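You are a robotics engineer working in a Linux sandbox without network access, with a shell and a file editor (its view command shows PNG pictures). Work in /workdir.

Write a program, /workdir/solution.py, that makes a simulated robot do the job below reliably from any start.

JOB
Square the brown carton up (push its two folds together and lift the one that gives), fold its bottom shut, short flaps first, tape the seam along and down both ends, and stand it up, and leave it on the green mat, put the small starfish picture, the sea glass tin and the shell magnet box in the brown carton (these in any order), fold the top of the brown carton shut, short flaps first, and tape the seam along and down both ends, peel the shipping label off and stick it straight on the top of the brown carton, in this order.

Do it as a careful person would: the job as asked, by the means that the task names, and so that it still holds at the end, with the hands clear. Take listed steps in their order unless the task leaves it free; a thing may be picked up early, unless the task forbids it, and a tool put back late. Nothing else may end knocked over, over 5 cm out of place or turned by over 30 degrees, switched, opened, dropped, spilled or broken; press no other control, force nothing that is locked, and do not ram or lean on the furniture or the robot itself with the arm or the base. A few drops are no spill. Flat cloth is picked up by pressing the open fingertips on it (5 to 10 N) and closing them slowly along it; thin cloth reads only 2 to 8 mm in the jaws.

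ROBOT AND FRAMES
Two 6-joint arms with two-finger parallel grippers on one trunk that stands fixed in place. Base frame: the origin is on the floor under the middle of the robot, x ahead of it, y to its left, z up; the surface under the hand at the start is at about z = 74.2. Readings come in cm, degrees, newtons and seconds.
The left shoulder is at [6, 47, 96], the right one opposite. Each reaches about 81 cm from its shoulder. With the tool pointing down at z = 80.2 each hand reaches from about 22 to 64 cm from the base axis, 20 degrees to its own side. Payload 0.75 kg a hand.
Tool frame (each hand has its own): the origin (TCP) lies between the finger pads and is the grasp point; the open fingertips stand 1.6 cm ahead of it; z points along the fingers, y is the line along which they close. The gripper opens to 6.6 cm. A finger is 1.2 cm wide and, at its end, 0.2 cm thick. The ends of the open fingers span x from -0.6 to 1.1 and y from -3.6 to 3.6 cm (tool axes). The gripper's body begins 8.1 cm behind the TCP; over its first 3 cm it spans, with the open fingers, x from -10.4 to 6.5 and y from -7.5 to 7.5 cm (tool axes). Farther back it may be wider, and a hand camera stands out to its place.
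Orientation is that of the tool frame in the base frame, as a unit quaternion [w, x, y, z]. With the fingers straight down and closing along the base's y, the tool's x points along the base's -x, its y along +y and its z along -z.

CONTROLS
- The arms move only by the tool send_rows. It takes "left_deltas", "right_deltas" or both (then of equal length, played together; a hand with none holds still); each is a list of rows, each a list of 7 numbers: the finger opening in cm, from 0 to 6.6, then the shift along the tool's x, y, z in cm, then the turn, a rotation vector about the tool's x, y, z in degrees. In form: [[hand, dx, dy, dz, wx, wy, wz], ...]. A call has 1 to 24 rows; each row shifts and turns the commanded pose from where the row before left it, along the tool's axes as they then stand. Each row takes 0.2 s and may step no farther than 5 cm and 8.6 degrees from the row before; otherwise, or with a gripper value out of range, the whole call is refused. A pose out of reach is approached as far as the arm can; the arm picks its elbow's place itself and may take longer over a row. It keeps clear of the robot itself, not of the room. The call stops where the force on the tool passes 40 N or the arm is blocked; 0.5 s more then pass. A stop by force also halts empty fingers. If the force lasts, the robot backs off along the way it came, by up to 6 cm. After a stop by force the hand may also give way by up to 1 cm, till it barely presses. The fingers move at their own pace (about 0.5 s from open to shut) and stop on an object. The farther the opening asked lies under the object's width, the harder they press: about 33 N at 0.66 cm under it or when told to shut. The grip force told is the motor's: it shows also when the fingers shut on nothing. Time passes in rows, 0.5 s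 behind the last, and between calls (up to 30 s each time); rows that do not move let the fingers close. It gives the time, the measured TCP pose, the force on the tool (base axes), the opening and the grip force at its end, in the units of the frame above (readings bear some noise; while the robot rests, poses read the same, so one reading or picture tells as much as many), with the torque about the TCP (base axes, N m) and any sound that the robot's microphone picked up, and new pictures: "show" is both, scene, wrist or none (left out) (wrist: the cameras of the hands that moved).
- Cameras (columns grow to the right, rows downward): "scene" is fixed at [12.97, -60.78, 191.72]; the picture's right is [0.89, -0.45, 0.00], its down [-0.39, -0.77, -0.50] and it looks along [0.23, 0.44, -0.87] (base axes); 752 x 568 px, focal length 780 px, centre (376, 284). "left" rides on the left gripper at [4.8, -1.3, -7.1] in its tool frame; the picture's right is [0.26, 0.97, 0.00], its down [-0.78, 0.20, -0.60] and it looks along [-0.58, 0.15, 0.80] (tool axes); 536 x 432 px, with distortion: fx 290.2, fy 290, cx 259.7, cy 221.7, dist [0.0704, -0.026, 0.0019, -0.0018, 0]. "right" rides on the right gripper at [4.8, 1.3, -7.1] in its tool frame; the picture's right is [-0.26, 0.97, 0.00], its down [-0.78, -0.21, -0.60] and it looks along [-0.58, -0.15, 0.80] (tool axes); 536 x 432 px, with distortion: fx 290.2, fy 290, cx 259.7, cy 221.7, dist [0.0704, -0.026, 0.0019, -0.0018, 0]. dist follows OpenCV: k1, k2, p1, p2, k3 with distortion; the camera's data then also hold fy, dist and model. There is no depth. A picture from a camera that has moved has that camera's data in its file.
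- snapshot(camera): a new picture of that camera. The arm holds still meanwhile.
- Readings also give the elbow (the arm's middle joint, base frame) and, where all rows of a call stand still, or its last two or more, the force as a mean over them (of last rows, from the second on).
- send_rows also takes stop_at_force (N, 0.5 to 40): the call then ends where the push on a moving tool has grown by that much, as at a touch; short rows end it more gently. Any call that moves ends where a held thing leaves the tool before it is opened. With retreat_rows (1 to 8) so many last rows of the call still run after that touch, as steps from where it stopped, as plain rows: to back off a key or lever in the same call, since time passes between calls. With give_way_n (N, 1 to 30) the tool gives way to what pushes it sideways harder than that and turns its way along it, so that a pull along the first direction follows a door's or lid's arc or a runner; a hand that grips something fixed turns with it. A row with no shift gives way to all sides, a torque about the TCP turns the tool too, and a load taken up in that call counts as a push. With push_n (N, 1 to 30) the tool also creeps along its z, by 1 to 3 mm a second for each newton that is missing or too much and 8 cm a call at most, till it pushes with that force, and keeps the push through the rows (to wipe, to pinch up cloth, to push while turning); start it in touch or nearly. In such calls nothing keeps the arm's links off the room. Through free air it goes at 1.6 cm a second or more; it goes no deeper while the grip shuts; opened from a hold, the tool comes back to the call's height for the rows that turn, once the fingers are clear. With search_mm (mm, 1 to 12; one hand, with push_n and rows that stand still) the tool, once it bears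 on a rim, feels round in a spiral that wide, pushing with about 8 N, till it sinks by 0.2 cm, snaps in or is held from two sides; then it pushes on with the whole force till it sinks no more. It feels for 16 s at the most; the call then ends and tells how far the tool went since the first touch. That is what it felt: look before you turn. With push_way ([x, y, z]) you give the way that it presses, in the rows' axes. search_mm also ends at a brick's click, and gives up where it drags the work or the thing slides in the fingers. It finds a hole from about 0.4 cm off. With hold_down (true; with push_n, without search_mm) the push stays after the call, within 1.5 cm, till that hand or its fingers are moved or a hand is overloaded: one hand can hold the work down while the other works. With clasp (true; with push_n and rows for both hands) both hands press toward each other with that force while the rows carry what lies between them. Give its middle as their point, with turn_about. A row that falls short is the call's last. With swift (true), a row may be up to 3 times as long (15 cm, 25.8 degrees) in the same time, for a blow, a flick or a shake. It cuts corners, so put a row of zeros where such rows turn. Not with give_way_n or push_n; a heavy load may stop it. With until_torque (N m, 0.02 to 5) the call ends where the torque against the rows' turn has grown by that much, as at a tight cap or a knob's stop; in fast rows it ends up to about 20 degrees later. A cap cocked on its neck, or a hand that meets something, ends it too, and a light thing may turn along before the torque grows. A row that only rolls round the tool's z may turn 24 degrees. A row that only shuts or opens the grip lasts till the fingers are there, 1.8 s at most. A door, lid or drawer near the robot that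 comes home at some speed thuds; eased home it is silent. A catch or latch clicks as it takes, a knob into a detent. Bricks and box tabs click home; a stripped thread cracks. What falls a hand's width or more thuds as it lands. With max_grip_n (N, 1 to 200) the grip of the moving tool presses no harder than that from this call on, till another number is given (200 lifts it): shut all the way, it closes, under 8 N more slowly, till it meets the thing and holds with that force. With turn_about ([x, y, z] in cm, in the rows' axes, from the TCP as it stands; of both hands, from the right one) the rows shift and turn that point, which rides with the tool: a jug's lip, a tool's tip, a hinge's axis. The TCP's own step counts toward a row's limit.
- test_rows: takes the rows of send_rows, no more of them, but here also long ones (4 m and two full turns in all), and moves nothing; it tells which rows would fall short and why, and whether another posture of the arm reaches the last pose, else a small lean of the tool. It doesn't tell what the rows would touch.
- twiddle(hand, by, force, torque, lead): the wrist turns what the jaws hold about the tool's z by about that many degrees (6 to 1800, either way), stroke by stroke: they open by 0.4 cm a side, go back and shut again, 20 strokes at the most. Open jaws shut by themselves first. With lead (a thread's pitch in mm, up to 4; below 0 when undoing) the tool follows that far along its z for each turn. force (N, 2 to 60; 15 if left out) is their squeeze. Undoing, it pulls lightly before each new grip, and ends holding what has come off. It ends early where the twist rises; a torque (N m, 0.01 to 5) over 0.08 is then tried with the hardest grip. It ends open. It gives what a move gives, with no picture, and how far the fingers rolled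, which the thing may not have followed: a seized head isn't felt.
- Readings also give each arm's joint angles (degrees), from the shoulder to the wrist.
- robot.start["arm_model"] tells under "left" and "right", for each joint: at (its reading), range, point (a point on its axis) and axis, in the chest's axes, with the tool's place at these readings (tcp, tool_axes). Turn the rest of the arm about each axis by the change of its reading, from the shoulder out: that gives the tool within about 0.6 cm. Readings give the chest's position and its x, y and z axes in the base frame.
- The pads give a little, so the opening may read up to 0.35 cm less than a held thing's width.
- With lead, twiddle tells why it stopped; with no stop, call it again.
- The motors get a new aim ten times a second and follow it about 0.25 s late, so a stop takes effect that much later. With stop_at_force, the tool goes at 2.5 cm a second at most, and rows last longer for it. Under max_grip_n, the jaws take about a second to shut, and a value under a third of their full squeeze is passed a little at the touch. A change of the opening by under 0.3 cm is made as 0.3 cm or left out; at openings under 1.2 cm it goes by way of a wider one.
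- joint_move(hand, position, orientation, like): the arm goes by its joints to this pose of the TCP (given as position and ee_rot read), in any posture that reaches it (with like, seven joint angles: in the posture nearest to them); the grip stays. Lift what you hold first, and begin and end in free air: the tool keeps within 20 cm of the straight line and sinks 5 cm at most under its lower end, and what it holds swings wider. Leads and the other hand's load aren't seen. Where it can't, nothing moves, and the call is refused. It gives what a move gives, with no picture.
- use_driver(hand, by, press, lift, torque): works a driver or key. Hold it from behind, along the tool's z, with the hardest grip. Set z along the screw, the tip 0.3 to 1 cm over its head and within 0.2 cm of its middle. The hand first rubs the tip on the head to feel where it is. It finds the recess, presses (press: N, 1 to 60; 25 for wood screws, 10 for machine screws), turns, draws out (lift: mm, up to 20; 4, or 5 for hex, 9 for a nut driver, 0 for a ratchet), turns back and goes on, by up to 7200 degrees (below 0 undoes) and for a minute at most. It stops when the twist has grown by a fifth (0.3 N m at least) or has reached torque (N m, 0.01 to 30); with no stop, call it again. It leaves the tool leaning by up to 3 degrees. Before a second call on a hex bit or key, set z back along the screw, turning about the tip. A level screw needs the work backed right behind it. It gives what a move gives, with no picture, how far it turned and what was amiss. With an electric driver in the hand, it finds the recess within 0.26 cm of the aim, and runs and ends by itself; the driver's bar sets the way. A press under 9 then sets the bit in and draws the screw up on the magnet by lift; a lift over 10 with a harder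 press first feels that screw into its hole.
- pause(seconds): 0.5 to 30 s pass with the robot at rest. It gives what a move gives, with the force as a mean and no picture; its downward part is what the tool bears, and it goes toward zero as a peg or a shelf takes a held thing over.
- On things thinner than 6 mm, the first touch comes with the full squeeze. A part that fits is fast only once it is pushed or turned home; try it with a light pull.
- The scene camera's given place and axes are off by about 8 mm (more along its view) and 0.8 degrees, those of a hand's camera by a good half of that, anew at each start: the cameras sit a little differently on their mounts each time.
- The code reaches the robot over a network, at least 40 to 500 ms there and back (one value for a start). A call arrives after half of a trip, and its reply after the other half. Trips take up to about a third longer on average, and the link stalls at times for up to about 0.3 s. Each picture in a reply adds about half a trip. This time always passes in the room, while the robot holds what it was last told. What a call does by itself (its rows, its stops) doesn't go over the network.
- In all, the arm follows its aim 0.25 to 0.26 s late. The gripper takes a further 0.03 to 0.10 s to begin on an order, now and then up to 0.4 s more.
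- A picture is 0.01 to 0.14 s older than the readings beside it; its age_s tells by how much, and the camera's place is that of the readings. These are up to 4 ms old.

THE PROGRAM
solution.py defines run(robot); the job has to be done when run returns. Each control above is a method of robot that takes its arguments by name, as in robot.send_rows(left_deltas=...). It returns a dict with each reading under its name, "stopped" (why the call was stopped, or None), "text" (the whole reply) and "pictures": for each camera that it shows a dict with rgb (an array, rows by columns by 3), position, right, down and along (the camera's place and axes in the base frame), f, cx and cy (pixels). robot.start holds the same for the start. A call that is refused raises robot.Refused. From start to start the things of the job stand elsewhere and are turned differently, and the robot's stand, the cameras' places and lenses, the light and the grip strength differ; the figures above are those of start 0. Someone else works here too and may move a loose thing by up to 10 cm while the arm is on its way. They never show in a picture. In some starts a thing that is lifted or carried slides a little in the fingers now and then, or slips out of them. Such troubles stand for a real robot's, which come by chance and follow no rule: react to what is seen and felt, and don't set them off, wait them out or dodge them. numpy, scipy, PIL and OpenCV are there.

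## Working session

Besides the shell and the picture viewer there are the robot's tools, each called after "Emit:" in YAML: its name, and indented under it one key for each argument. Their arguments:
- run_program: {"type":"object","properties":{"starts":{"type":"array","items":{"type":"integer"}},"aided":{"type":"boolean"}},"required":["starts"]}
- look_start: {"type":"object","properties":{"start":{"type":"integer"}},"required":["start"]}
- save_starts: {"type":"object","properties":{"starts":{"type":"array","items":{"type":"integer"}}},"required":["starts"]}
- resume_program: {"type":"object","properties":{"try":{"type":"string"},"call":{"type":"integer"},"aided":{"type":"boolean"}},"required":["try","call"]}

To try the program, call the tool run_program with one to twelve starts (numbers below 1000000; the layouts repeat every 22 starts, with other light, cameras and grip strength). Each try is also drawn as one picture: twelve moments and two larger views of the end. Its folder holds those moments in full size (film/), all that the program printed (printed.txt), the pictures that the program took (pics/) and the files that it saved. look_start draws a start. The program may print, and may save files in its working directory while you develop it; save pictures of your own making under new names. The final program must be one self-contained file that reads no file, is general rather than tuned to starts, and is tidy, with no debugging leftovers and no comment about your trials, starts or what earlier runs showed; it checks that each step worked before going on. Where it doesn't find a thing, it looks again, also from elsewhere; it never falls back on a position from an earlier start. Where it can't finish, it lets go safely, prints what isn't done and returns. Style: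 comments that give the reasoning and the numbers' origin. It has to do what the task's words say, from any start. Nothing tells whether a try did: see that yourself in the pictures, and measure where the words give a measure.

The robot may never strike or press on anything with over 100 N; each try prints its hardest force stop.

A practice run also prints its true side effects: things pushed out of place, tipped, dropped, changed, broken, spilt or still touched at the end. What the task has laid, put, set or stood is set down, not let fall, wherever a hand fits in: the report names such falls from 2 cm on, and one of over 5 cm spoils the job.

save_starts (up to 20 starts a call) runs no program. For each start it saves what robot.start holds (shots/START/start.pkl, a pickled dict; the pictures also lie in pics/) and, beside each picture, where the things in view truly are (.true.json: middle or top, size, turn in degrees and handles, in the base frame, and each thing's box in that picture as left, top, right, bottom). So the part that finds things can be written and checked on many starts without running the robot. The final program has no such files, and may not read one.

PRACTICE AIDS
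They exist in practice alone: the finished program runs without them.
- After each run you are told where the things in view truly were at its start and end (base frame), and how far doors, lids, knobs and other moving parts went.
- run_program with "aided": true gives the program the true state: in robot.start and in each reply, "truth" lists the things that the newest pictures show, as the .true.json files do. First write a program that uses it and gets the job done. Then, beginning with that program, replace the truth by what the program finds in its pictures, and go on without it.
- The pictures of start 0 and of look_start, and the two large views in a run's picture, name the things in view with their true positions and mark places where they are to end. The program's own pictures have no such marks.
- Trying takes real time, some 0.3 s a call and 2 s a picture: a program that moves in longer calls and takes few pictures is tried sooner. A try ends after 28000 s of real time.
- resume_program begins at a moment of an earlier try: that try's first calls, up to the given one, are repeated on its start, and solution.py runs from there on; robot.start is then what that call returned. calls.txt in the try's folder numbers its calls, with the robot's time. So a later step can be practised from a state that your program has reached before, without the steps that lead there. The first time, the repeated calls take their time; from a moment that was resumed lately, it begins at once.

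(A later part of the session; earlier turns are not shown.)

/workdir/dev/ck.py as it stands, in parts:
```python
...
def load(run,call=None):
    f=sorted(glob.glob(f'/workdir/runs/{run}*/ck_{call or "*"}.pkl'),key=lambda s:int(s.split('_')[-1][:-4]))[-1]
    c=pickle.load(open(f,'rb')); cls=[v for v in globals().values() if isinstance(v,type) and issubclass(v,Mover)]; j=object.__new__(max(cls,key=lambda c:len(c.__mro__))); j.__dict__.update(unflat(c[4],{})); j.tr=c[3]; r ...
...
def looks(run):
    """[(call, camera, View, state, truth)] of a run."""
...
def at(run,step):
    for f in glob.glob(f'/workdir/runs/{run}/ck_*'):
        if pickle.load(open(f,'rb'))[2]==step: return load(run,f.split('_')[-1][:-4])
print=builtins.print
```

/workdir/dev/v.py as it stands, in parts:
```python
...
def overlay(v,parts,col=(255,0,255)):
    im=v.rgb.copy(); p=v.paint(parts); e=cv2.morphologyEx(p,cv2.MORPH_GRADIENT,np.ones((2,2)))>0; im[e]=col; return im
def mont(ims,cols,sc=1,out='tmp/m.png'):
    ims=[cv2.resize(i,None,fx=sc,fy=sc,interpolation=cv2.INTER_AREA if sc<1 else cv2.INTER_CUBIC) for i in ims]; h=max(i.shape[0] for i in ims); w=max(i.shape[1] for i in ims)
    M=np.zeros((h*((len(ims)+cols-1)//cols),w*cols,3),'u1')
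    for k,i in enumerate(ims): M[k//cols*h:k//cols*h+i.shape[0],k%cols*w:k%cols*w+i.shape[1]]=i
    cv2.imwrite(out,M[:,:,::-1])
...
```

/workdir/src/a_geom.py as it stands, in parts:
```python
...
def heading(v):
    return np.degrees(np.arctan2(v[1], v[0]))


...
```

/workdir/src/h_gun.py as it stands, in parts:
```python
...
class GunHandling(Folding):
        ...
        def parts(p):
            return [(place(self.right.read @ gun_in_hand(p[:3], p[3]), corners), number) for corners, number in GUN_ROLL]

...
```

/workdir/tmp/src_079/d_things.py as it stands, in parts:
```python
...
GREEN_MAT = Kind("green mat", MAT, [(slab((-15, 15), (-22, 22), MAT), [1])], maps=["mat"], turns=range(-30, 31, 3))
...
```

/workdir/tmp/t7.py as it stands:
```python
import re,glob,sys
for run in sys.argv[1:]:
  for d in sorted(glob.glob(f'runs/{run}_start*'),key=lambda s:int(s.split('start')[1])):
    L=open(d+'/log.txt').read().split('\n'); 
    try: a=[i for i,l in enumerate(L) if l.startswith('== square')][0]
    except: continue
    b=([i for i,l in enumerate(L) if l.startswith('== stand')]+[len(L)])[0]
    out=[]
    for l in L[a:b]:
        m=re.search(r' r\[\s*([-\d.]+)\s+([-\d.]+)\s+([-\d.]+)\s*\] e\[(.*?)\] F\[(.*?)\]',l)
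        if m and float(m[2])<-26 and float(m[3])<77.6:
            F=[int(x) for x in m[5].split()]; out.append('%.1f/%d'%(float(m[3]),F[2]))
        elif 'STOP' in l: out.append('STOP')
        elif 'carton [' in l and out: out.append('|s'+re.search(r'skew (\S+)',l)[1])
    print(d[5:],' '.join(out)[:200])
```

```bash
cd /workdir; cat src/e_calib.py; sed -n 1,232p src/f_sight.py; head -20 runs/082_start45/log.txt | cut -c1-200; ls runs/082_start45/pics | head -30
```

```text
# ----------------------------------------------------------------------------
# Calibration.  The hands lie degrees off their readings because the joints'
# zeros are off.  The mat's 2 cm grid shows where a hand's camera truly is, so a
# few pictures of it give those errors, and with them the hands' places to 1 mm.
# ----------------------------------------------------------------------------
ARM_DOUBT = vec(1, 0.5, 0.5, 2.5, 1.8, 2.5, 0.6, 0.3, 0.25, 0.3, 0.3, 0.35, 0.35, 0.7, 0.4, 0.4)  # for Arm.adjust
MAT_DOUBT = vec(2, 2, 1)


def read_grid(view, mat, carton):
    """Rays to the grid's lines, the axis across each line and its place on that axis; None if unclear."""
    shade = cv2.GaussianBlur(np.log(view.rgb[..., 0].astype(np.float32) + 8), (0, 0), 0.8)
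    green = cv2.morphologyEx(np.float32(view.green > 0.5), cv2.MORPH_CLOSE, np.ones((9, 9)))
    slope = cv2.Sobel(shade, -1, 1, 0) + 1j * cv2.Sobel(shade, -1, 0, 1)
    real, imaginary, total = (cv2.GaussianBlur(np.float32(a), (0, 0), 2)
                              for a in ((slope ** 2).real, (slope ** 2).imag, abs(slope) ** 2))
    on_line = (cv2.morphologyEx(shade, cv2.MORPH_TOPHAT, np.ones((7, 7))) > 0.2) & (np.hypot(real, imaginary) > 0.8 * total)
    row, column = np.nonzero(on_line & (cv2.erode(green, np.ones((7, 7))) > 0))
    if len(row) < 500:
        return None
    some = np.linspace(0, len(row) - 1, 1500).astype(int)
    row, column, each = row[some], column[some], np.arange(len(some))
    angle = np.arctan2(imaginary[row, column], real[row, column]) / 2
    rays = np.column_stack([column, row, np.ones(len(row))]) @ inv(view.K).T
    normals = np.cross(rays, np.column_stack([-np.sin(angle), np.cos(angle), 0 * angle]))
    normals /= norm(normals, axis=1)[:, None]

    # The lines' directions give the camera's turn, their spacing its height and their phase its place in a cell.
    top = shifted(mat, MAT * Z)
    guess = inv(top) @ view.pose
    R = guess[:3, :3]
    for scale in (0.1, 0.03):
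        across = 1 - np.abs(normals @ R.T)[:, :2].argmin(1)
        R = rot_exp(solve(lambda w: (normals @ (rot_exp(w) @ R).T)[each, 1 - across], np.zeros(3), scale)) @ R
    down = rays @ R.T
    offsets, heights = down[each, across] / -down[:, 2], guess[2, 3] + np.arange(-2.5, 2.5, 0.04)
    waves = np.array([[np.exp(1j * np.pi * h * offsets[across == k]).sum() for k in (0, 1)] for h in heights])
    best = np.abs(waves).sum(1).argmax()
    first = vec(*(guess[:2, 3] + wrap(-np.angle(waves[best]) / np.pi - guess[:2, 3], 2)), heights[best], 0, 0, 0)

    def camera(p):
        return pose(p[:3], rot_exp(p[3:]) @ R)

    def misses(p):
        at, pixel = on_grid(camera(p), rays, across)
        return wrap(at, 2) / pixel

    fit = solve(misses, first, 1.5, 15)
    good = np.abs(misses(fit)) < 2.5
    if good.mean() < 0.8 or min((across[good] == k).sum() for k in (0, 1)) < 150:
        return None

    # Which cell it is, the edges of mat and carton tell.
    parts, wrong = GREEN_MAT.at(mat) + carton.parts(), {}
    for cell in [(dx, dy, 0) for dx in range(-6, 7, 2) for dy in range(-6, 7, 2)]:
        view.pose = top @ pose(cell) @ camera(fit)
        model = view.paint(parts)
        wrong[cell] = ((((model == 1) != (green > 0)) | (model == 2) & (view.card < 0.5)) * view.clear).sum()
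    cell, second = sorted(wrong, key=wrong.get)[:2]
    if wrong[second] < wrong[cell] + 1200:
        return None
    at, _ = on_grid(pose(cell) @ camera(fit), rays, across)
    return rays[good][::4], across[good][::4], 2 * np.round(at[good][::4] / 2)


def on_grid(camera, rays, across):
    """Where rays meet the mat, on the given axes, and the size of a pixel there."""
    down = rays @ camera[:3, :3].T
    far = -camera[2, 3] / down[:, 2]
    return camera[across, 3] + far * down[np.arange(len(rays)), across], far / 290


def calibrate(arms, sightings, mat):
    """Adjust the arms to sightings, (arm, motors, *read_grid()); returns the mat's pose and those that fit."""
    def apply(p):
        for arm, errors in zip(arms, p[3:].reshape(2, -1)):
            arm.adjust(errors * ARM_DOUBT)
        x, y, turn = p[:3] * MAT_DOUBT
        return mat @ level_pose(x, y, turn)

    def misses(p, sightings):
        to_mat, out = inv(shifted(apply(p), MAT * Z)), []
        for arm, motors, rays, across, lines in sightings:
            at, pixel = on_grid(to_mat @ arm.fk(motors + arm.zero) @ arm.mount, rays, across)
            out.append((at - lines) / pixel)
        return out

    def fit(sightings):
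        # A picture's pixels share their errors, so each counts as uncertain by 4 px.
        p = solve(lambda p: np.concatenate([*misses(p, sightings), 4 * p]) / 4, np.zeros(35), 5, 5)
        return p @ p + 10 * max(np.abs(m).mean() for m in misses(p, sightings)) ** 2, p, sightings

    # A sound sighting adds under 10 to the fit's strain, one whose cell is miscounted 30 or more.
    strain, p, sightings = fit(sightings)
    while len(sightings) > 1:
        eased = min((fit(sightings[:k] + sightings[k + 1:]) for k in range(len(sightings))), key=lambda f: f[0])
        if eased[0] > strain - 15:
            break
        strain, p, sightings = eased
    return apply(p), sightings


# ----------------------------------------------------------------------------
# Looking: where the mat, the carton and the loose things are.
# ----------------------------------------------------------------------------
# What the arms keep off without looking: all that lies low on the table, and the leaflet,
# a tent 27 cm high whose front leans back by 20 degrees, from 4 cm or more behind the mat.
LOW_THINGS = (pose((55, 0, TABLE)), vec(38, 70, 6))
LEAFLET = (pose((61.5, -11, TABLE), rot(Y, 20)) @ pose((12, 0, 14)), vec(12, 31, 14))
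SURE = 0.62  # a thing's score: shadows and other things come to 0.56, the thing itself mostly to over 0.7
GRID = slab(range(-14, 15, 2), range(-20, 21, 2), MAT)


class Sight(Mover):
    def __init__(self, robot):
        super().__init__(robot)
        self.scene = self.scene_as_told = View(robot.start["pictures"]["scene"]).pose
        self.casts = {name: View(picture).cast() for name, picture in robot.start["pictures"].items()}
        self.mat = self.carton = None
        self.places = {}  # {kind: pose} of what lies on the table
        self.sightings = []  # of the mat's grid
        self.rng = np.random.default_rng(0)
        self.clutter = False  # scene pixels that have the carton's colour but are not the carton

    def things(self, but=None):
        leaflet = shifted(LEAFLET[0], X * (0 if self.mat is None else max(0, self.mat[0, 3] - 42.5))), LEAFLET[1]
        return [leaflet] + [(M @ B, half) for kind, M in self.places.items() if kind is not but for B, half in kind.boxes]

    def obstacles(self):
        return [LOW_THINGS] + self.things() + (self.carton.boxes() if self.carton else [])

    def look(self, arm=None):
        """A picture from a hand's camera, or else from the scene camera."""
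        name = arm.name if arm else "scene"
        self.take(self.robot.pause(seconds=0.5))
        view = View(self.robot.snapshot(camera=name)["pictures"][name], self.casts[name])
        if arm:
            view.pose = arm.read @ arm.mount
            view.hide(arm.shape()[:2] + self.other(arm).shape())
        else:
            view.pose = self.scene
            view.hide(self.left.shape() + self.right.shape())
            view.clear *= np.logical_not(self.clutter & (view.card > 0.2))
        return view

    def find_mat(self):
        """The mat and the flat carton, as the scene camera tells them before it is calibrated."""
        for posture in (PARK, PARK + vec(-30, -25, 0, 0, 0, 0)):
            for arm in self.arms:
                self.travel(arm, posture)
            view = self.look()
            mat, _ = view.search(GREEN_MAT, (45, 0), 25, GREEN_MAT.turns, 0.5)
            flat, _ = view.search(FLAT_CARTON, mat, 18, FLAT_CARTON.turns, 0.5)

            def parts(p):
                return GREEN_MAT.at(level_pose(*p[:3])) + Carton("lying", *p[3:], skew=2).parts()

            fit, agreement = view.match([view.green, view.card], parts, (*mat, *flat), (2, 2, 4) * 2)
            if agreement > 0.8:
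                self.mat, self.carton = level_pose(*fit[:3]), Carton("lying", *fit[3:], skew=2)
                carton = cv2.dilate(view.paint(self.carton.parts()), np.ones((13, 13))) > 0
                self.clutter = cv2.dilate(np.uint8((view.card > 0.2) & ~carton), np.ones((3, 3))) > 0
                return
        raise Trouble("the mat with the flat carton was not found")

    def grid_views(self, arm):
        """Joint angles from which the hand's camera sees much of the grid, each unlike those before."""
        rng, boxes, (M, half), views = self.rng, self.obstacles(), self.carton.bounds(), []
        spots = place(self.mat, GRID)
        spots = spots[(np.abs(place(inv(M), spots)) > half + 0.5).any(1)]
        for _ in range(1500):
            way = rot_exp((*rng.normal(size=2) * 22, 0)) @ -Z
            R = axes(way, x=rng.normal(size=3)) @ rot(X, -12)  # the fingers hide the lower part of the picture
            camera = pose(rng.choice(spots) - way * rng.uniform(22, 32), R)
            Q, margin = arm.follow(arm.ik(camera @ inv(arm.mount))[0][rng.integers(2)], [camera @ inv(arm.mount)])
            if margin > 8 and way[2] < -0.75 and arm.clearance(Q, boxes, self.other(arm))[0] > 3:
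                x, y, z = place(inv(camera), spots).T
                rays = spots + np.linspace(0, 1, 25)[:, None, None] * (camera[:3, 3] - spots)
                hidden = (np.abs(place(inv(M), rays)) < half).all(2).any(0)
                views.append((Q[0], ((abs(x) < 0.8 * z) & (abs(y + 0.3 * z) < 0.4 * z) & ~hidden).sum()))
        taken = [motors + arm.zero for a, motors, *_ in self.sightings if a is arm]
        for _ in range(min(10, len(views))):
            q, _ = max(views, key=lambda v: v[1] * min([norm(v[0] - t) for t in taken] + [130]))
            taken.append(q)
            yield q

    def calibrate_arms(self, wanted):
        """Take pictures of the grid till each hand has about so many that agree."""
        def missing(arm):
            return wanted - sum(sighting[0] is arm for sighting in self.sightings)

        for _ in range(3):
            for arm in filter(missing, self.arms):
                for q in self.grid_views(arm):
                    self.travel(arm, q, grip=6.6)
                    grid = read_grid(self.look(arm), self.mat, self.carton)
                    self.sightings += [(arm, arm.motors, *grid)] if grid else []
                    if not missing(arm):
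                        break
                self.park(arm)
            if self.sightings:
                zeros = [arm.zero for arm in self.arms]
                self.mat, self.sightings = calibrate(self.arms, self.sightings, self.mat)
                for arm, zero in zip(self.arms, zeros):
                    arm.q = arm.q + arm.zero - zero
            if max(map(missing, self.arms)) <= 1:
                return
        if max(map(missing, self.arms)) > wanted - 3:
            raise Trouble("the mat's grid could not be read")

    def calibrate(self, wanted):
        """The arms by the grid, and then the scene camera by the mat's outline."""
        self.calibrate_arms(wanted)
        self.scene = self.scene_as_told
        view, carton = self.look(), self.carton

        def camera(p):
            return self.scene @ pose(p[:3], rot_exp(p[3:6]))

        def parts(p):  # moving the things the other way is the same as moving the camera
            things = GREEN_MAT.at(self.mat) + carton.changed(p[6:]).parts()
            return [(place(self.scene @ inv(camera(p)), corners), number) for corners, number in things]

        fit, _ = view.match([view.green, view.card], parts, np.zeros(10), (0.8, 0.8, 1.2, 0.8, 0.8, 0.8, 3, 3, 5, 0.5))
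        self.scene, self.carton = camera(fit), carton.changed(fit[6:10])

    def find_carton(self, *guesses, skew=0.01, flaps=()):
        """Fit the carton to a scene picture, and tell by how many cm it had to be moved.

        It is in one of the guessed states; skew and flaps say how far those may be off the guess.
        """
        view, best = self.look(), None
        spread = (4, 4, 10, skew, *flaps)
        # Someone may have moved it by 10 cm: where the fit is poor, begin from places round about.
        for x, y in [(0, 0)] + [(8 * cos(a), 8 * sin(a)) for a in range(0, 360, 60)]:
            for guess in guesses or [self.carton]:
                def parts(p):
                    return GREEN_MAT.at(self.mat) + start.changed(p).parts()

                start = guess.changed((x, y, 0, 0))
                fit, agreement = view.match([view.green, view.card], parts, np.zeros(len(spread)), spread, (16, 8, 4, 2, 1))
                if best is None or view.misfit < best[0]:
                    best = view.misfit, agreement, start.changed(fit)
            if best[1] > 0.92:
                break
        if best[1] < 0.8:
            raise Trouble("the carton is not as it should be")
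        before, self.carton = self.carton, best[2]
        return self.carton.off(before)

    def look_from(self, arm, spot, far, tilts=(0, 15, 30, 45), sides=range(0, 360, 45)):
        """Look at a spot with a hand's camera, at the first of the tilts that the arm allows.  None if there is none."""
        options, boxes = [], self.obstacles()
        for tilt in tilts:
            for side in sides if tilt else [0]:
                way = pointing(rot(Z, side) @ X, tilt, Y)[:, 2]
                for turn in range(0, 360, 30):
                    M = pose(spot - far * way, axes(way, x=rot(Z, turn) @ X) @ rot(X, -15)) @ inv(arm.mount)
                    Q, margin = arm.posture([M])
                    if margin > 5 and arm.clearance(Q, boxes, self.other(arm))[0] > 2:
                        options.append(Q[0])
            if options:
                self.travel(arm, min(options, key=lambda q: np.abs((q - arm.q) * SWEEP).sum()), grip=6.6)
                return self.look(arm)
        return None

    def bare_mat(self, view):
        """The mat's pixels, as its edge could pass for a thing's."""
        mat = (view.paint(GREEN_MAT.at(self.mat)) > 0) & (view.green > 0.3)
        return cv2.dilate(np.uint8(mat), np.ones((7, 7))) > 0

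    def spot(self, view, kind, centre, reach):
        """The likeliest pose of a loose thing in a view, and its score."""
        M, score = view.find(kind, centre, reach, self.bare_mat(view))
        if kind is GUN and score:  # its parts lie at different heights, which the flat pattern ignores
            fit, _ = view.match([view.blue, view.orange], lambda p: GUN.at(M @ level_pose(*p)), (0, 0, 0), (1, 1, 4), (4, 2, 1))
            M = M @ level_pose(*fit)
        return M, score

    def survey(self, arm, kinds):
        """Find things on an arm's side of the table with its camera."""
        scores = dict.fromkeys(kinds, 0.5)  # in glaring light a thing may never score more than a little over that

        def spots():
            """Where they were last, where the scene camera sees something like them, and then all over."""
            yield from [self.places[kind][:2, 3] for kind in kinds if kind in self.places]
            self.park(arm)
            scene = self.look()
            for kind in kinds:
                if scores[kind] < SURE:
                    yield scene.search(kind, (50, 32 * arm.side), 25, kind.turns, 0.4, self.bare_mat(scene))[0][:2]
            yield from [(x, y * arm.side) for y in (38, 22, 50) for x in (42, 60, 30)]

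        for x, y in spots():
            view = self.look_from(arm, vec(x, y, TABLE + 3), 40)
            for kind in kinds if view else []:
                M, score = self.spot(view, kind, (x, y), 25)
                taken = any(norm((M - P)[:2, 3]) < 4 for other, P in self.places.items() if other is not kind)
                if score > max(scores[kind], SURE * taken):
                    self.places[kind], scores[kind] = M, score
            if min(scores.values()) > SURE:
                break
        for kind in kinds:
            if scores[kind] == 0.5:
                raise Trouble("the %s was not found" % kind.name)

    def is_still_there(self, arm, kind):
        """A last look from just over a thing, where too little of it shows to do more than check."""
        view, M = self.look(arm), self.places[kind]
        turns = [heading(M[:, 0]) + turn for turn in (-20, 0, 20)]
        (x, y, _), _ = view.search(kind, M[:2, 3], 10, turns, 0.2, self.bare_mat(view))
        return norm((x, y) - M[:2, 3]) < 1.2

    def reach_for(self, arm, kind, choose, grip):
        """Bring a hand over a loose thing and look again from there, as it may be moved meanwhile.

        choose gives the path for the thing's pose; its first pose has the thing in the hand's picture.
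        """
        for _ in range(5):
            before = self.places[kind]
            path = choose(before)
            self.approach({arm: path}, grip)
            M, score = self.spot(self.look(arm), kind, before[:2, 3], 12)
            M = pose(M[:3, 3], before[:3, :3]) if kind is TIN else M
            if score > 0.35 and steps_between(M, before, 1.5, 8) == 1:
                self.places[kind] = M
                return [M @ inv(before) @ P for P in path]
            if score > SURE:
                self.places[kind] = M
            else:
                self.survey(arm, [kind])
        raise Trouble("the %s could not be made out from close by" % kind.name)


start None 
== start call 0 t 0
   carton [46.5 -13.0] turn -104.8 skew 2 [0 0 0 0] err [1.0 -1.6] turn -6.8 skew 0 (stale) agree 0.98 misfit 11957 cpu 2.0
    T 
   calibrate raised the mat's grid could not be read
TROUBLE get_ready calibrate calibrate_arms Trouble the mat's grid could not be read
266  l[21.5 73.9 94.9] e[-0.1 -0.2 -0.2] F[2 1 0] g6.61
    T  C[46.6, -4.0, 74.4] y-98 t0
267  r[ 21.8 -74.   93.9] e[-0.1  0.2 -0.6] F[-2  0  0] g6.61
   backed off 267
   carton [38.5 -20.9] turn -98.3 skew 94 [0 0 0 0] err [-7.0 -9.5] turn -0.3 skew 92 agree 0.99 misfit 906 cpu 3.3
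   carton [46.0 -12.4] turn -98.4 skew 2 [0 0 0 0] err [0.5 -0.9] turn -0.4 skew 0 agree 0.99 misfit 1380 cpu 2.1
   calibrate raised the mat's grid could not be read
TROUBLE get_ready calibrate calibrate_arms Trouble the mat's grid could not be read
455  l[21.9 74.  94.5] e[-0.1 -0.1 -0.5] F[-1  0  1] g6.61
456  r[ 21.4 -74.   95. ] e[-0.1  0.  -0.1] F[1 0 0] g6.61
   backed off 456
   carton [45.9 -12.3] turn -96.9 skew -0 [0 0 0 0] err [0.4 -0.8] turn 1.1 skew -2 agree 0.97 misfit 2972 cpu 3.5
   carton [46.0 -12.3] turn -97.7 skew 2 [0 0 0 0] err [0.4 -0.9] turn 0.3 skew 0 agree 0.99 misfit 1593 cpu 0.9
   calibrate raised the mat's grid could not be read
000_left.json
000_left.png
000_right.json
000_right.png
000_scene.json
000_scene.png
009_scene.json
009_scene.png
016_left.json
016_left.png
023_left.json
023_left.png
028_left.json
028_left.png
033_left.json
033_left.png
040_left.json
040_left.png
049_left.json
049_left.png
056_left.json
056_left.png
062_left.json
062_left.png
068_left.json
068_left.png
073_left.json
073_left.png
083_right.json
083_right.png
```

```bash
cd /workdir; python3 tmp/t7.py 081; for r in 079 081; do echo "#### $r"; awk '/^== square/{p=1} p{print} /^== stand/{exit}' runs/${r}_start31/log.txt | cut -c1-170 | head -36 | tail -24; done
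```

```text
081_start10 75.3/2 74.2/2 74.1/2 74.2/0 76.6/-1 |s79
081_start29 75.3/2 74.2/1 74.0/2 74.3/2 76.5/0 |s91
081_start30 75.7/1 74.1/22 STOP 74.3/-1 74.5/8 |s4 |s4 75.3/0 74.1/16 STOP 74.3/-1 74.5/8 |s4 |s4 75.3/1 74.2/27 STOP 74.4/0 74.6/7
081_start31 75.2/2 74.1/5 74.1/1 74.2/2 76.6/-1 |s78
081_start35 75.1/2 74.0/8 73.9/17 74.0/2 76.3/-2 |s80
081_start36 75.2/2 74.1/7 STOP 74.2/-1 74.5/18 |s3 |s3 |s3 |s3 75.1/1 74.1/1 74.1/16 74.3/2 76.3/-1 |s78
081_start37 75.1/1 74.2/1 74.1/1 74.2/1 76.5/-1 |s75
081_start39 75.7/2 74.0/13 74.0/24 STOP 74.1/5 74.1/21 |s-140 |s1
081_start41 75.1/2 74.0/8 STOP 74.0/18 74.4/10 |s6 |s6 |s6 |s6 75.4/1 74.2/0 74.1/0 74.2/3 76.5/0 |s78
081_start44 75.5/2 74.1/2 STOP 74.3/0 74.5/7 |s2 |s2 75.2/2 74.2/1 74.1/1 74.3/3 76.6/0 |s79
081_start55 75.1/1 74.1/2 74.0/17 STOP 74.0/4 74.1/5 |s5 |s5 75.4/1 74.0/2 74.0/19 STOP 74.0/6 74.0/5 |s5 |s5 |s5 |s5 75.0/2 74.1/2 74.0/23 STOP 74.0/7 74.1/5
081_start57 75.1/2 74.2/1 74.1/2 74.4/2 76.5/-1 |s79
#### 079
   carton [41.1 -9.6] turn -110.3 skew 3 [0 0 0 0] err [0.1 0.0] turn 0.7 skew 1 agree 0.98 misfit 1075 cpu 0.4
136  l[48.2  9.8 80.7] e[ 0.   0.1 -0.5] F[ 5 -3 -1] g0.00 r[ 33.9 -29.   80.9] e[0.1 0.  0.2] F[-1 -1  0] g0.00
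137  l[47.9  9.3 75.8] e[-0.2  0.1  0.1] F[-2  1  1] g0.00 r[ 34.1 -28.7  75.7] e[ 0.  -0.1 -0. ] F[ 0 -1  2] g0.00
138  l[47.7  9.2 74.5] e[-0.3  0.2  0.3] F[-9 10 12] g0.00 r[ 34.4 -28.2  74.8] e[0.3 0.1 0.1] F[-2 -1  2] g0.00
140  l[48.   8.9 74.5] e[0.4 0.8 0.3] F[-8 12 13] g0.00 r[ 34.4 -27.1  74.7] e[-0.1  0.  -0. ] F[-1 -1  2] g0.00
141  l[45.7  5.6 74.6] e[-2.  -2.5  0.4] F[-1  8  6] g0.00 r[ 35.  -25.8  75.1] e[0.4 1.4 0.4] F[-2 -1  0] g0.00
    T lw:2 C[42.0, -5.0, 74.4] y-105 t0
142  l[45.6  5.4 74.5] e[-2.  -2.6  0.3] F[-3  8  5] g0.00 r[ 35.3 -25.1  77.6] e[0.6 1.6 0.9] F[ 0  0 -3] g0.00
    T lw:2 C[41.9, -5.2, 74.4] y-104 t0
143  l[45.9  5.7 74.6] e[-1.7 -2.3  0.4] F[-6 -5  8] g0.00 r[ 35.1 -24.9  81. ] e[-0.2  0.3  0.1] F[ 0  0 -3] g0.00
144  l[47.3  7.7 74.5] e[-0.3 -0.3  0.3] F[-3  0  6] g0.00 r[ 39.2 -13.4  88.1] e[-0.3  0.4 -0.1] F[-3 -3 -1] g0.00
145  l[47.3  7.7 74.5] e[-0.3 -0.3  0.3] F[ 0 -2  1] g0.00 r[ 39.6 -12.2  88.3] e[-0.4  0.3 -0.1] F[-2 -3  0] g0.00
146  l[45.8  4.1 86.8] e[-0.2  0.1 -0.4] F[ 0  0 -2] g0.00 r[ 39.6 -12.2  88.2] e[-0.4  0.3 -0.3] F[ 2  3 -1] g0.00
147  l[47.   6.6 81.6] e[-0.1  0.   0.1] F[0 1 1] g0.00 r[ 39.5 -12.2  88.3] e[-0.5  0.3 -0.2] F[-2 -2  0] g0.00
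148  l[48.   9.9 77.4] e[-0.3  0.  -0.6] F[ 5 -2 -3] g0.00 r[ 37.3 -18.   89.7] e[-0.5  0.4 -0.5] F[ 2  2 -1] g0.00
149  l[48.6 11.7 81.6] e[-0.3  0.2 -0.6] F[ 2 -1 -1] g0.00 r[ 36.5 -19.8  93.9] e[-0.5  0.5 -0.3] F[ 0  0 -1] g0.00
   carton [39.9 -12.6] turn -104.2 skew 4 [0 0 0 0] err [-0.2 -0.1] turn -0.2 skew 2 agree 0.98 misfit 1481 cpu 1.0
    T  C[41.9, -5.2, 74.4] y-104 t0
   carton [40.0 -12.6] turn -104.3 skew 4 [0 0 0 0] err [-0.1 -0.1] turn -0.3 skew 2 agree 0.97 misfit 1653 cpu 0.3
    T lw:2 C[41.9, -5.2, 74.4] y-104 t0
163  l[42.5 -3.2 81.7] e[ 0.  -0.3  0.6] F[ 0  0 -1] g0.00 r[ 37.4 -23.2  81.4] e[0.2 0.  0.3] F[-1  0  0] g0.00
164  l[42.4 -3.3 76. ] e[-0.1 -0.4  0.9] F[1 0 1] g0.00 r[ 37.3 -23.5  75.2] e[ 0.  -0.2  0.1] F[0 1 2] g0.00
165  l[42.4 -3.3 75.9] e[-0.1 -0.4  0.8] F[-3  3 13] g0.00 r[ 37.1 -23.6  74.9] e[-0.2 -0.4 -0.2] F[0 0 4] g0.00
166  l[44.2 -1.4 75.8] e[-0.3 -0.8  0.7] F[ 1 -5  4] g0.00 r[ 37.3 -21.   74.9] e[ 0.  -0.6 -0.2] F[-3 -4  7] g0.00
#### 081
134  l[44.4 -0.1 81.2] e[-0.   0.5  0.1] F[ 1 -1 -2] g0.00 r[ 37.7 -20.1  81.2] e[0.5 0.2 0.1] F[ 0  0 -2] g0.00
   carton [41.0 -9.5] turn -109.9 skew 4 [0 0 0 0] err [-0.1 -0.1] turn -0.2 skew 2 agree 0.97 misfit 1324 cpu 0.2
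   carton [41.0 -9.5] turn -109.6 skew 4 [0 0 0 0] err [-0.1 -0.1] turn 0.1 skew 2 agree 0.98 misfit 882 cpu 0.4
142  l[48.   9.7 81.2] e[ 0.2 -0.  -0. ] F[ 2 -1 -1] g0.00 r[ 33.9 -29.3  80.3] e[-0.1 -0.1  0.1] F[-1  0 -2] g0.00
143  l[47.6  9.6 75.5] e[-0.1  0.3 -0.2] F[-4  1  1] g0.00 r[ 34.1 -29.   75.2] e[-0.1 -0.3  0. ] F[-2  0  2] g0.00
147  l[47.7  9.  74.4] e[ 0.1 -0.1  0.2] F[-4  2  1] g0.00 r[ 34.  -28.4  74.1] e[-0.2 -0.  -0.1] F[-4 -4  5] g0.00
148  l[47.4  8.2 74.4] e[0.1 0.  0.2] F[-3  2  1] g0.00 r[ 34.3 -27.2  74.1] e[-0.4  0.  -0.1] F[-2 -1  1] g0.00
149  l[47.3  7.8 74.4] e[ 0.  -0.3  0.2] F[ 6 21  1] g0.00 r[ 34.7 -27.   74.2] e[0.  0.3 0. ] F[-10 -20   2] g0.00
    T lw:2 C[43.6, -2.4, 74.4] y-109 t0
150  l[47.4  7.9 74.4] e[ 0.1 -0.2  0.2] F[ 5 20  2] g0.00 r[ 34.8 -26.8  76.6] e[-0.   0.  -0.1] F[ -9 -20  -1] g0.00
    T lw:11 C[43.7, -2.4, 74.4] y-109 t0
151  l[47.8  8.2 74.4] e[0.6 0.2 0.2] F[-1  7  0] g0.00 r[ 34.9 -25.6  80.6] e[-0.4 -0.2 -0.4] F[-2 -5 -2] g0.00
    T lw:19 C[44.0, -2.0, 75.0] y-110 t3
152  l[47.7  8.4 74.7] e[0.4 0.3 0.5] F[ 2  2 -1] g0.00 r[ 39.1 -13.8  88.3] e[-0.3  0.   0.1] F[-3 -4  3] g0.00
    T lw:88 C[43.9, -2.0, 74.6] y-110 t1
153  l[47.7  8.4 74.7] e[0.4 0.3 0.5] F[1 2 0] g0.00 r[ 39.5 -12.7  88.4] e[-0.4 -0.1  0.1] F[-3 -5  1] g0.00
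    T lw:93 C[43.8, -2.0, 74.6] y-110 t1
154  l[46.1  4.4 87.4] e[0.3 0.4 0.2] F[ 1  2 -2] g0.00 r[ 39.5 -12.7  88. ] e[-0.3 -0.1 -0.5] F[2 2 0] g0.00
    T lw:127 C[43.4, -3.9, 81.0] y-111 t37
155  l[46.9  6.7 82. ] e[0.2 0.1 0.5] F[-1  2  2] g0.00 r[ 39.5 -12.6  88.3] e[-0.4  0.  -0.2] F[-3 -3  0] g0.00
    T lw:113 C[43.6, -2.7, 78.4] y-111 t22
156  l[48.2 10.  78.3] e[ 0.2 -0.   0.3] F[ 4 -1 -2] g0.00 r[ 37.1 -18.3  89.7] e[-0.7  0.1 -0.5] F[ 2  2 -1] g0.00
    T lw:79 C[43.7, -2.4, 74.4] y-111 t0
157  l[48.5 11.8 82.1] e[-0.   0.2 -0.1] F[-1 -1 -2] g0.00 r[ 36.4 -20.2  93.6] e[-0.7  0.2 -0.6] F[ 1  1 -2] g0.00
```

```bash
cd /workdir; cat dev/v.py | head -30; python3 - <<'E'
exec(open('/workdir/dev/v.py').read())
import glob
fs=sorted(glob.glob('/workdir/runs/082_start45/pics/*.png'))
fs=[f for f in fs if not f.split('/')[-1].startswith('000')]
ims=[cv2.resize(cv2.imread(f),(400,320)) for f in fs[:6]+fs[11:17]]
cv2.imwrite('/workdir/tmp/m.png',np.vstack([np.hstack(ims[i:i+4]) for i in (0,4,8)]))
E
```

```text
import sys,json,pickle,glob,time,os
os.chdir('/workdir')
for f in sorted(glob.glob('src/[a-y]_*.py')): exec(compile(open(f).read(),f,'exec'))
np.set_printoptions(precision=2, suppress=True, linewidth=200)
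def pic(f):
    f=f.replace('.png',''); d=json.load(open(f+'.json')); d['rgb']=cv2.imread(f+'.png')[:,:,::-1].copy(); return d
def things(s): return {t['name']:t for t in json.load(open(f'shots/{s}/pics/000_scene.true.json'))['things']}
def overlay(v,parts,col=(255,0,255)):
    im=v.rgb.copy(); p=v.paint(parts); e=cv2.morphologyEx(p,cv2.MORPH_GRADIENT,np.ones((2,2)))>0; im[e]=col; return im
def mont(ims,cols,sc=1,out='tmp/m.png'):
    ims=[cv2.resize(i,None,fx=sc,fy=sc,interpolation=cv2.INTER_AREA if sc<1 else cv2.INTER_CUBIC) for i in ims]; h=max(i.shape[0] for i in ims); w=max(i.shape[1] for i in ims)
    M=np.zeros((h*((len(ims)+cols-1)//cols),w*cols,3),'u1')
    for k,i in enumerate(ims): M[k//cols*h:k//cols*h+i.shape[0],k%cols*w:k%cols*w+i.shape[1]]=i
    cv2.imwrite(out,M[:,:,::-1])
def flat_truth(T):
    t=T['brown carton inside']; R=rot(Z,t['yaw']); c=vec(*t['top'])+R@vec(7.5,4.24,0); return Carton('lying',c[0],c[1],t['yaw'],2)
```

View /workdir/tmp/m.png

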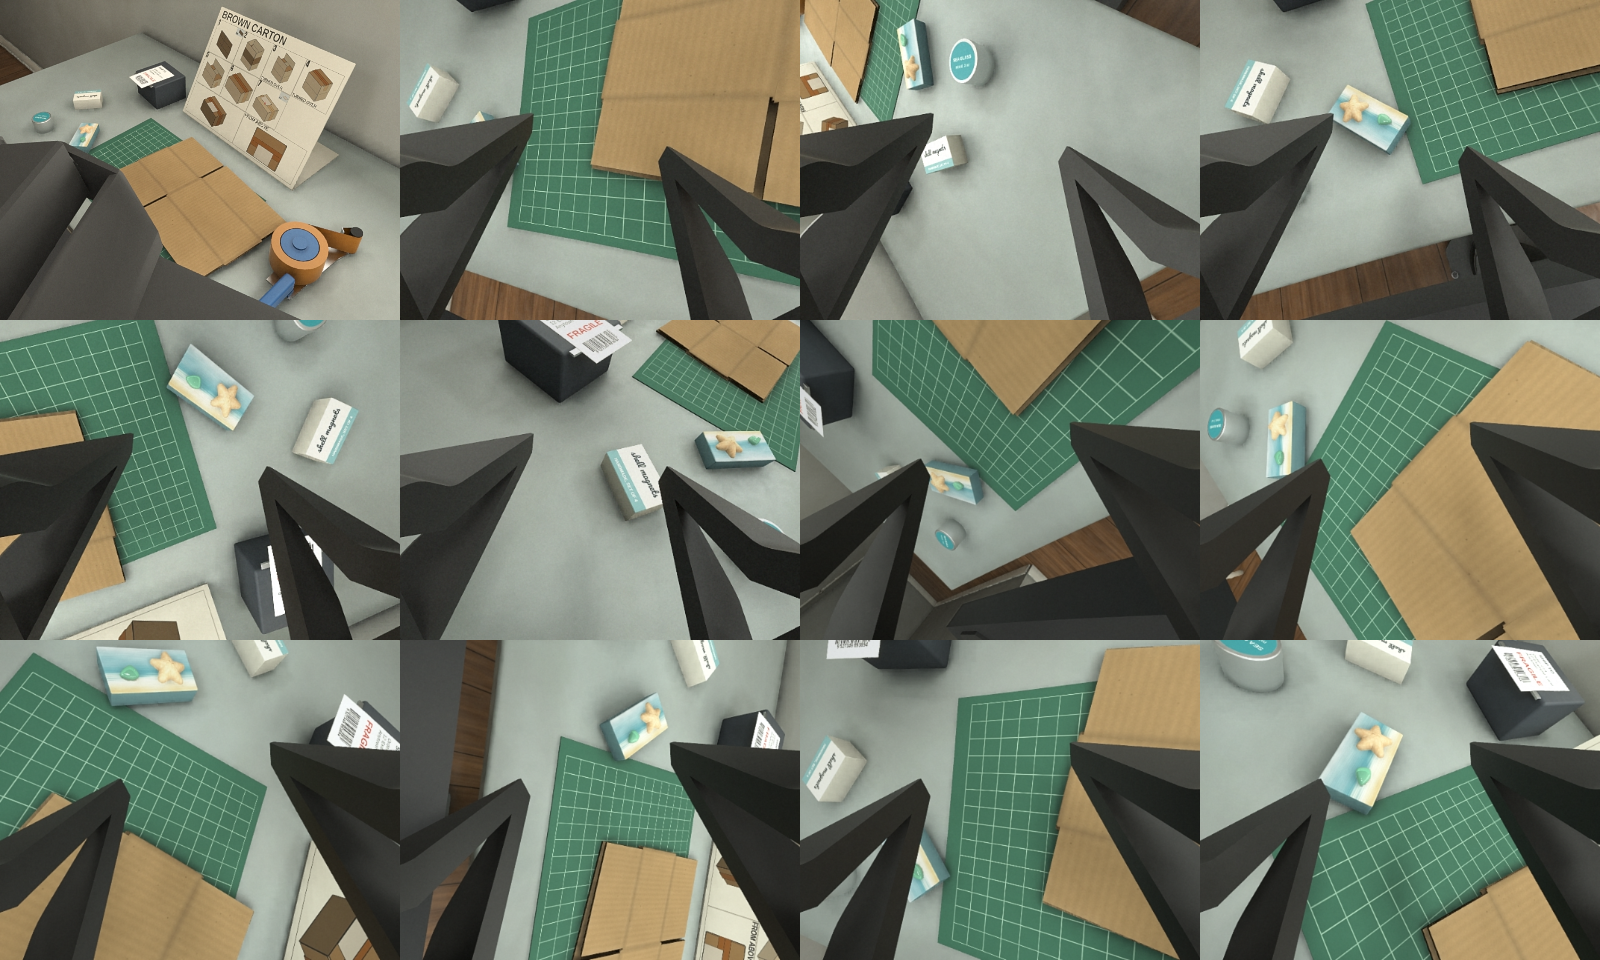

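```bash
cd /workdir; cat > tmp/q13.py <<'E'
exec(open('/workdir/dev/ck.py').read())
for s in (45,):
    print(json.load(open('runs/082_start45/pics/000_scene.json')))
for s in ('1','23','67'):
    for f in glob.glob(f'runs/*_start{s}/pics/000_scene.json')[-1:]+glob.glob(f'shots/{s}/pics/000_scene.json'): print(s,json.load(open(f))['position'])
L=looks('082_start45')
for n,cam,mk,st,tr in L:
    if cam=='scene' or n<20: print(n,cam,None if st['mat'] is None else (st['mat'][:2,3],heading(st['mat'][:,0])))
sc=[x for x in L if x[1]=='scene']
ims=[]
for k,(n,cam,mk,st,tr) in enumerate(sc[:3]):
    v=mk(); nxt=[x for x in L if x[0]>n][0][3]
    ims+=[overlay(v,GREEN_MAT.at(nxt['mat'])+nxt['carton'].parts()),np.uint8(np.dstack([v.card,v.green,1-v.clear])*255)]
mont(ims,2,0.8)
E
python3 tmp/q13.py; cat src/c_view.py
```

```text
{'position': [5.54, -57.78, 138.09], 'right': [0.7355, -0.6775, 0.0], 'down': [-0.4423, -0.4802, -0.7575], 'along': [0.5132, 0.5572, -0.6528], 'f': 722.2, 'cx': 376.0, 'cy': 284.0, 'age_s': 0.019}
1 [4.29, -66.37, 182.2]
1 [4.29, -66.37, 182.2]
23 [18.06, -53.5, 150.11]
67 [22.22, -57.73, 146.93]
7 scene None
12 left (array([45.6, 29.2]), np.float64(-5.015142271244832))
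17 left (array([45.6, 29.2]), np.float64(-5.015142271244832))
269 scene (array([44.3, 27.4]), np.float64(-0.8037368441218586))
275 scene (array([44.3, 27.4]), np.float64(-0.8037368441218586))
458 scene (array([42.9, 28.1]), np.float64(-0.3325875997698583))
464 scene (array([42.9, 28.1]), np.float64(-0.3325875997698583))
# ----------------------------------------------------------------------------
# Pictures: colour maps, and the fit of a painted model to them.
# ----------------------------------------------------------------------------
TABLE_TOP = np.array([(x, y, TABLE) for x in (23, 59) for y in (-58, 58)])  # the part that is in plain view
USUAL_RATIOS = np.array([(-0.04, -0.03), (0.18, -0.32), (-0.42, -0.18)])  # of table, carton and mat: see tones()


def ramp(value, low, high):
    return np.clip((value - low) / (high - low), 0, 1)


def tones(log):
    """Log colour as brightness, at half weight because shadows change it, and two ratios that they do not."""
    return log.mean(-1) / 2, log[..., 0] - log[..., 1], log[..., 2] - log[..., 1]


class View:
    """A picture, straightened to that of a pinhole camera, and the camera's pose."""

    def __init__(self, picture, cast=(0, 0)):
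        f = picture["f"]
        self.K = np.array([[f, 0, picture["cx"]], [0, picture.get("fy", f), picture["cy"]], [0, 0, 1]])
        self.rgb = cv2.undistort(np.ascontiguousarray(picture["rgb"]), self.K, vec(*picture.get("dist", [0] * 5)))
        self.pose = pose(picture["position"], axes(picture["along"], x=vec(*picture["right"])))
        self.clear = cv2.erode(np.float32(self.rgb.max(2) > 0), np.ones((7, 7)), borderValue=0)
        log = np.log(cv2.GaussianBlur(self.rgb.astype(np.float32), (0, 0), 0.7) + 8)
        self.shade, self.redness, self.blueness = _, red, blue = tones(log - np.float32((cast[0], 0, cast[1])))
        self.card = ramp(red - blue, 0.2, 0.4)  # carton 0.5, tape 1.0, table and paper under 0.2
        self.paper = 1 - self.card
        self.orange = ramp(red - blue, 0.7, 0.9)
        self.blue = ramp(blue - red, 0.3, 0.5) * ramp(blue, 0.1, 0.18)  # the gun's hub and handle
        green = ramp(-red - blue, 0.2, 0.45) * ramp(-blue, 0.02, 0.07)
        self.green = cv2.morphologyEx(green, cv2.MORPH_CLOSE, np.ones((5, 5)))  # across the mat's grid lines
        self.mat = np.maximum(self.green, self.card / 2)  # under the carton there may or may not be mat

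    def cast(self):
        """The camera's colour cast: by how much the two ratios are off, on what is lit but not dazzling."""
        usable = (self.paint([(TABLE_TOP, 1)]) > 0) & (self.shade > 2.15) & (self.rgb.max(2) < 250)
        off = np.dstack([self.redness, self.blueness])[usable][:, None] - USUAL_RATIOS
        return np.median(off[np.arange(len(off)), norm(off, axis=2).argmin(1)], 0) if len(off) > 2000 else (0, 0)

    def hide(self, shapes):
        """Leave out what these parts of the robot may cover, except where it has a thing's colour."""
        coloured = np.maximum.reduce([self.card, self.green, self.blue]) > 0.5
        self.clear *= (self.paint([(corners, 1) for corners in shapes]) == 0) | coloured

    def pixels(self, points):
        c = place(inv(self.pose), points) @ self.K.T
        return c[..., :2] / np.maximum(c[..., 2:], 0.1)

    def at_level(self, pixels, z):
        pixels = np.asarray(pixels, float)
        rays = np.concatenate([pixels, np.ones_like(pixels[..., :1])], -1) @ (self.pose[:3, :3] @ inv(self.K)).T
        return self.pose[:3, 3] + rays * (z - self.pose[2, 3]) / np.minimum(rays[..., 2:], -1e-3)

    def sample(self, image, points, border=cv2.BORDER_CONSTANT):
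        uv = self.pixels(points).astype(np.float32).reshape(-1, points.shape[-2], 2)
        out = cv2.remap(image, uv[..., 0], uv[..., 1], cv2.INTER_LINEAR, borderMode=border)
        return out.reshape(points.shape[:-1] + image.shape[2:])

    def outline(self, corners):
        """The convex outline in pixels of a set of corners, without what lies behind the camera."""
        depth = (corners - self.pose[:3, 3]) @ self.pose[:3, 2] - 3
        if depth.min() < 0:
            i, k = np.nonzero((depth[:, None] > 0) & (depth < 0))
            cuts = corners[i] + (corners[k] - corners[i]) * (depth[i] / (depth[i] - depth[k]))[:, None]
            corners = np.vstack([corners[depth > 0], cuts])
        return cv2.convexHull(self.pixels(corners).astype(np.float32))[:, 0] if len(corners) else np.zeros((1, 2))

    def paint(self, parts, corner=(0, 0), size=None, scale=1.0):
        """The number of the last of the parts, (corners, number), that covers each pixel of a window."""
        image = np.zeros(size or self.clear.shape, np.uint8)
        for corners, number in parts:
            points = (self.outline(corners) + 0.5 - corner) * scale - 0.5
            cv2.fillPoly(image, [np.round(points * 16).astype(np.int32)], number, shift=4)
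        return image

    def search(self, kind, centre, reach, turns, cell, hidden=False):
        """Correlate a thing's pattern with the picture seen from above: the best (x, y, turn) and its score."""
        image, (pattern, corner) = np.dstack([getattr(self, name) for name in kind.maps]), kind.pattern(cell)
        shown = (self.clear > 0) & np.logical_not(hidden)
        bare = shown & (self.card < 0.5) & (self.paint([(TABLE_TOP, 1)]) > 0)
        table = np.median(image[bare if bare.sum() > 2000 else shown], 0)
        image = np.where(shown[..., None], image, table).astype(np.float32)
        if kind.maps[0] == "shade":  # shadows, and the dark beyond the table's edge, would outweigh a pale thing
            image[..., 0] = np.maximum(image[..., 0], table[0] + pattern[..., 0].min() - 0.1)
        spare, best = int(reach / cell), (None, -np.inf)
        xs, ys = (corner[k] + cell * np.arange(-spare, pattern.shape[1 - k] + spare) for k in (0, 1))
        spots = np.stack(np.meshgrid(xs, ys, [kind.level]), -1)[:, :, 0]
        for turn in turns:
            M = level_pose(*centre[:2], turn)
            seen = cv2.GaussianBlur(self.sample(image, place(M, spots), cv2.BORDER_REPLICATE), (0, 0), 0.2 / cell)
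            gain = cv2.matchTemplate(seen, pattern, cv2.TM_CCOEFF) / ((pattern - pattern.mean((0, 1))) ** 2).sum()
            likeness = cv2.matchTemplate(seen, pattern, cv2.TM_CCOEFF_NORMED) ** 2 + 1e-6
            score = 2 * gain * likeness / (likeness + gain ** 2)  # 1 only for the same pattern at the same contrast
            row, column = np.unravel_index(score.argmax(), score.shape)
            if score.max() > best[1]:
                best = vec(*place(M, cell * vec(column - spare, row - spare, 0))[:2], turn), score.max()
        return best

    def find(self, kind, centre, reach, hidden):
        """The likeliest pose of a thing within reach of centre, and its score: 0 if it is not fully in the picture."""
        rough, _ = self.search(kind, centre, reach, kind.turns, 0.4, hidden)
        fine, score = self.search(kind, rough, 1.2, rough[2] + np.arange(-7, 7.1, 1), 0.1, hidden)
        corners = np.vstack([corners for corners, _ in kind.at(level_pose(*fine))])
        return level_pose(*fine), score * (self.sample(self.clear, corners[None]).mean() > 0.7)

    def match(self, maps, parts_of, start, spread, levels=(8, 4, 2, 1)):
        """Fit the numbers of a model, known to about spread, so that its parts 1, 2... cover maps 1, 2...

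        Gauss-Newton on blurred pictures, from coarse to fine.  Returns the numbers and the share of
        the model's visible area that agrees with the picture.
        """
        p, spread, shape = vec(*start), vec(*spread), np.array(self.clear.shape[::-1])

        def corners(p):
            return np.clip(self.pixels(np.vstack([c for c, _ in parts_of(p)])), -shape, 2 * shape)

        for level in levels:
            at = corners(p)
            low = np.clip(at.min(0) - 5 * level - 3, 0, shape - 8).astype(int)
            size = np.maximum((np.minimum(at.max(0) + 5 * level + 3, shape) - low) // level, 1).astype(int)
            window = np.s_[low[1]:low[1] + size[1] * level, low[0]:low[0] + size[0] * level]

            def shrink(image):
                return cv2.GaussianBlur(cv2.resize(image, tuple(size), interpolation=cv2.INTER_AREA), (0, 0), 1)

            def painted(p):
                image = self.paint(parts_of(p), low, (3 * size[1], 3 * size[0]), 3 / level)
                return np.array([shrink(np.float32(image == k + 1)) for k in range(len(maps))])

            care = shrink(self.clear[window])
            seen = np.array([shrink((m * self.clear)[window]) for m in maps]) / np.maximum(care, 0.05)
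            nudges = [d / 100 for d in np.diag(spread)]
            nudges = [d * min(100, level / max(norm(corners(p + d) - at, axis=1).mean(), 1e-6)) / 2 for d in nudges]
            for _ in range(8):
                model = painted(p)
                slopes = np.array([((painted(p + d) - painted(p - d)) * care).ravel() / (2 * d.sum()) for d in nudges])
                weight = 0.5 * level ** 2  # at full size this trusts each 15 px of outline to 0.7 px
                step = np.linalg.solve(weight * slopes @ slopes.T + np.diag(spread ** -2),
                                       weight * slopes @ ((seen - model) * care).ravel() + (start - p) / spread ** 2)
                p = p + step
                if (np.abs(step) < 0.2 * np.sum(nudges, 0)).all():
                    break
        self.misfit = float((np.abs(seen - model) * care).sum() * level ** 2)
        return p, float((np.minimum(seen, model) * care).sum() / max((model * care).sum(), 20))
```

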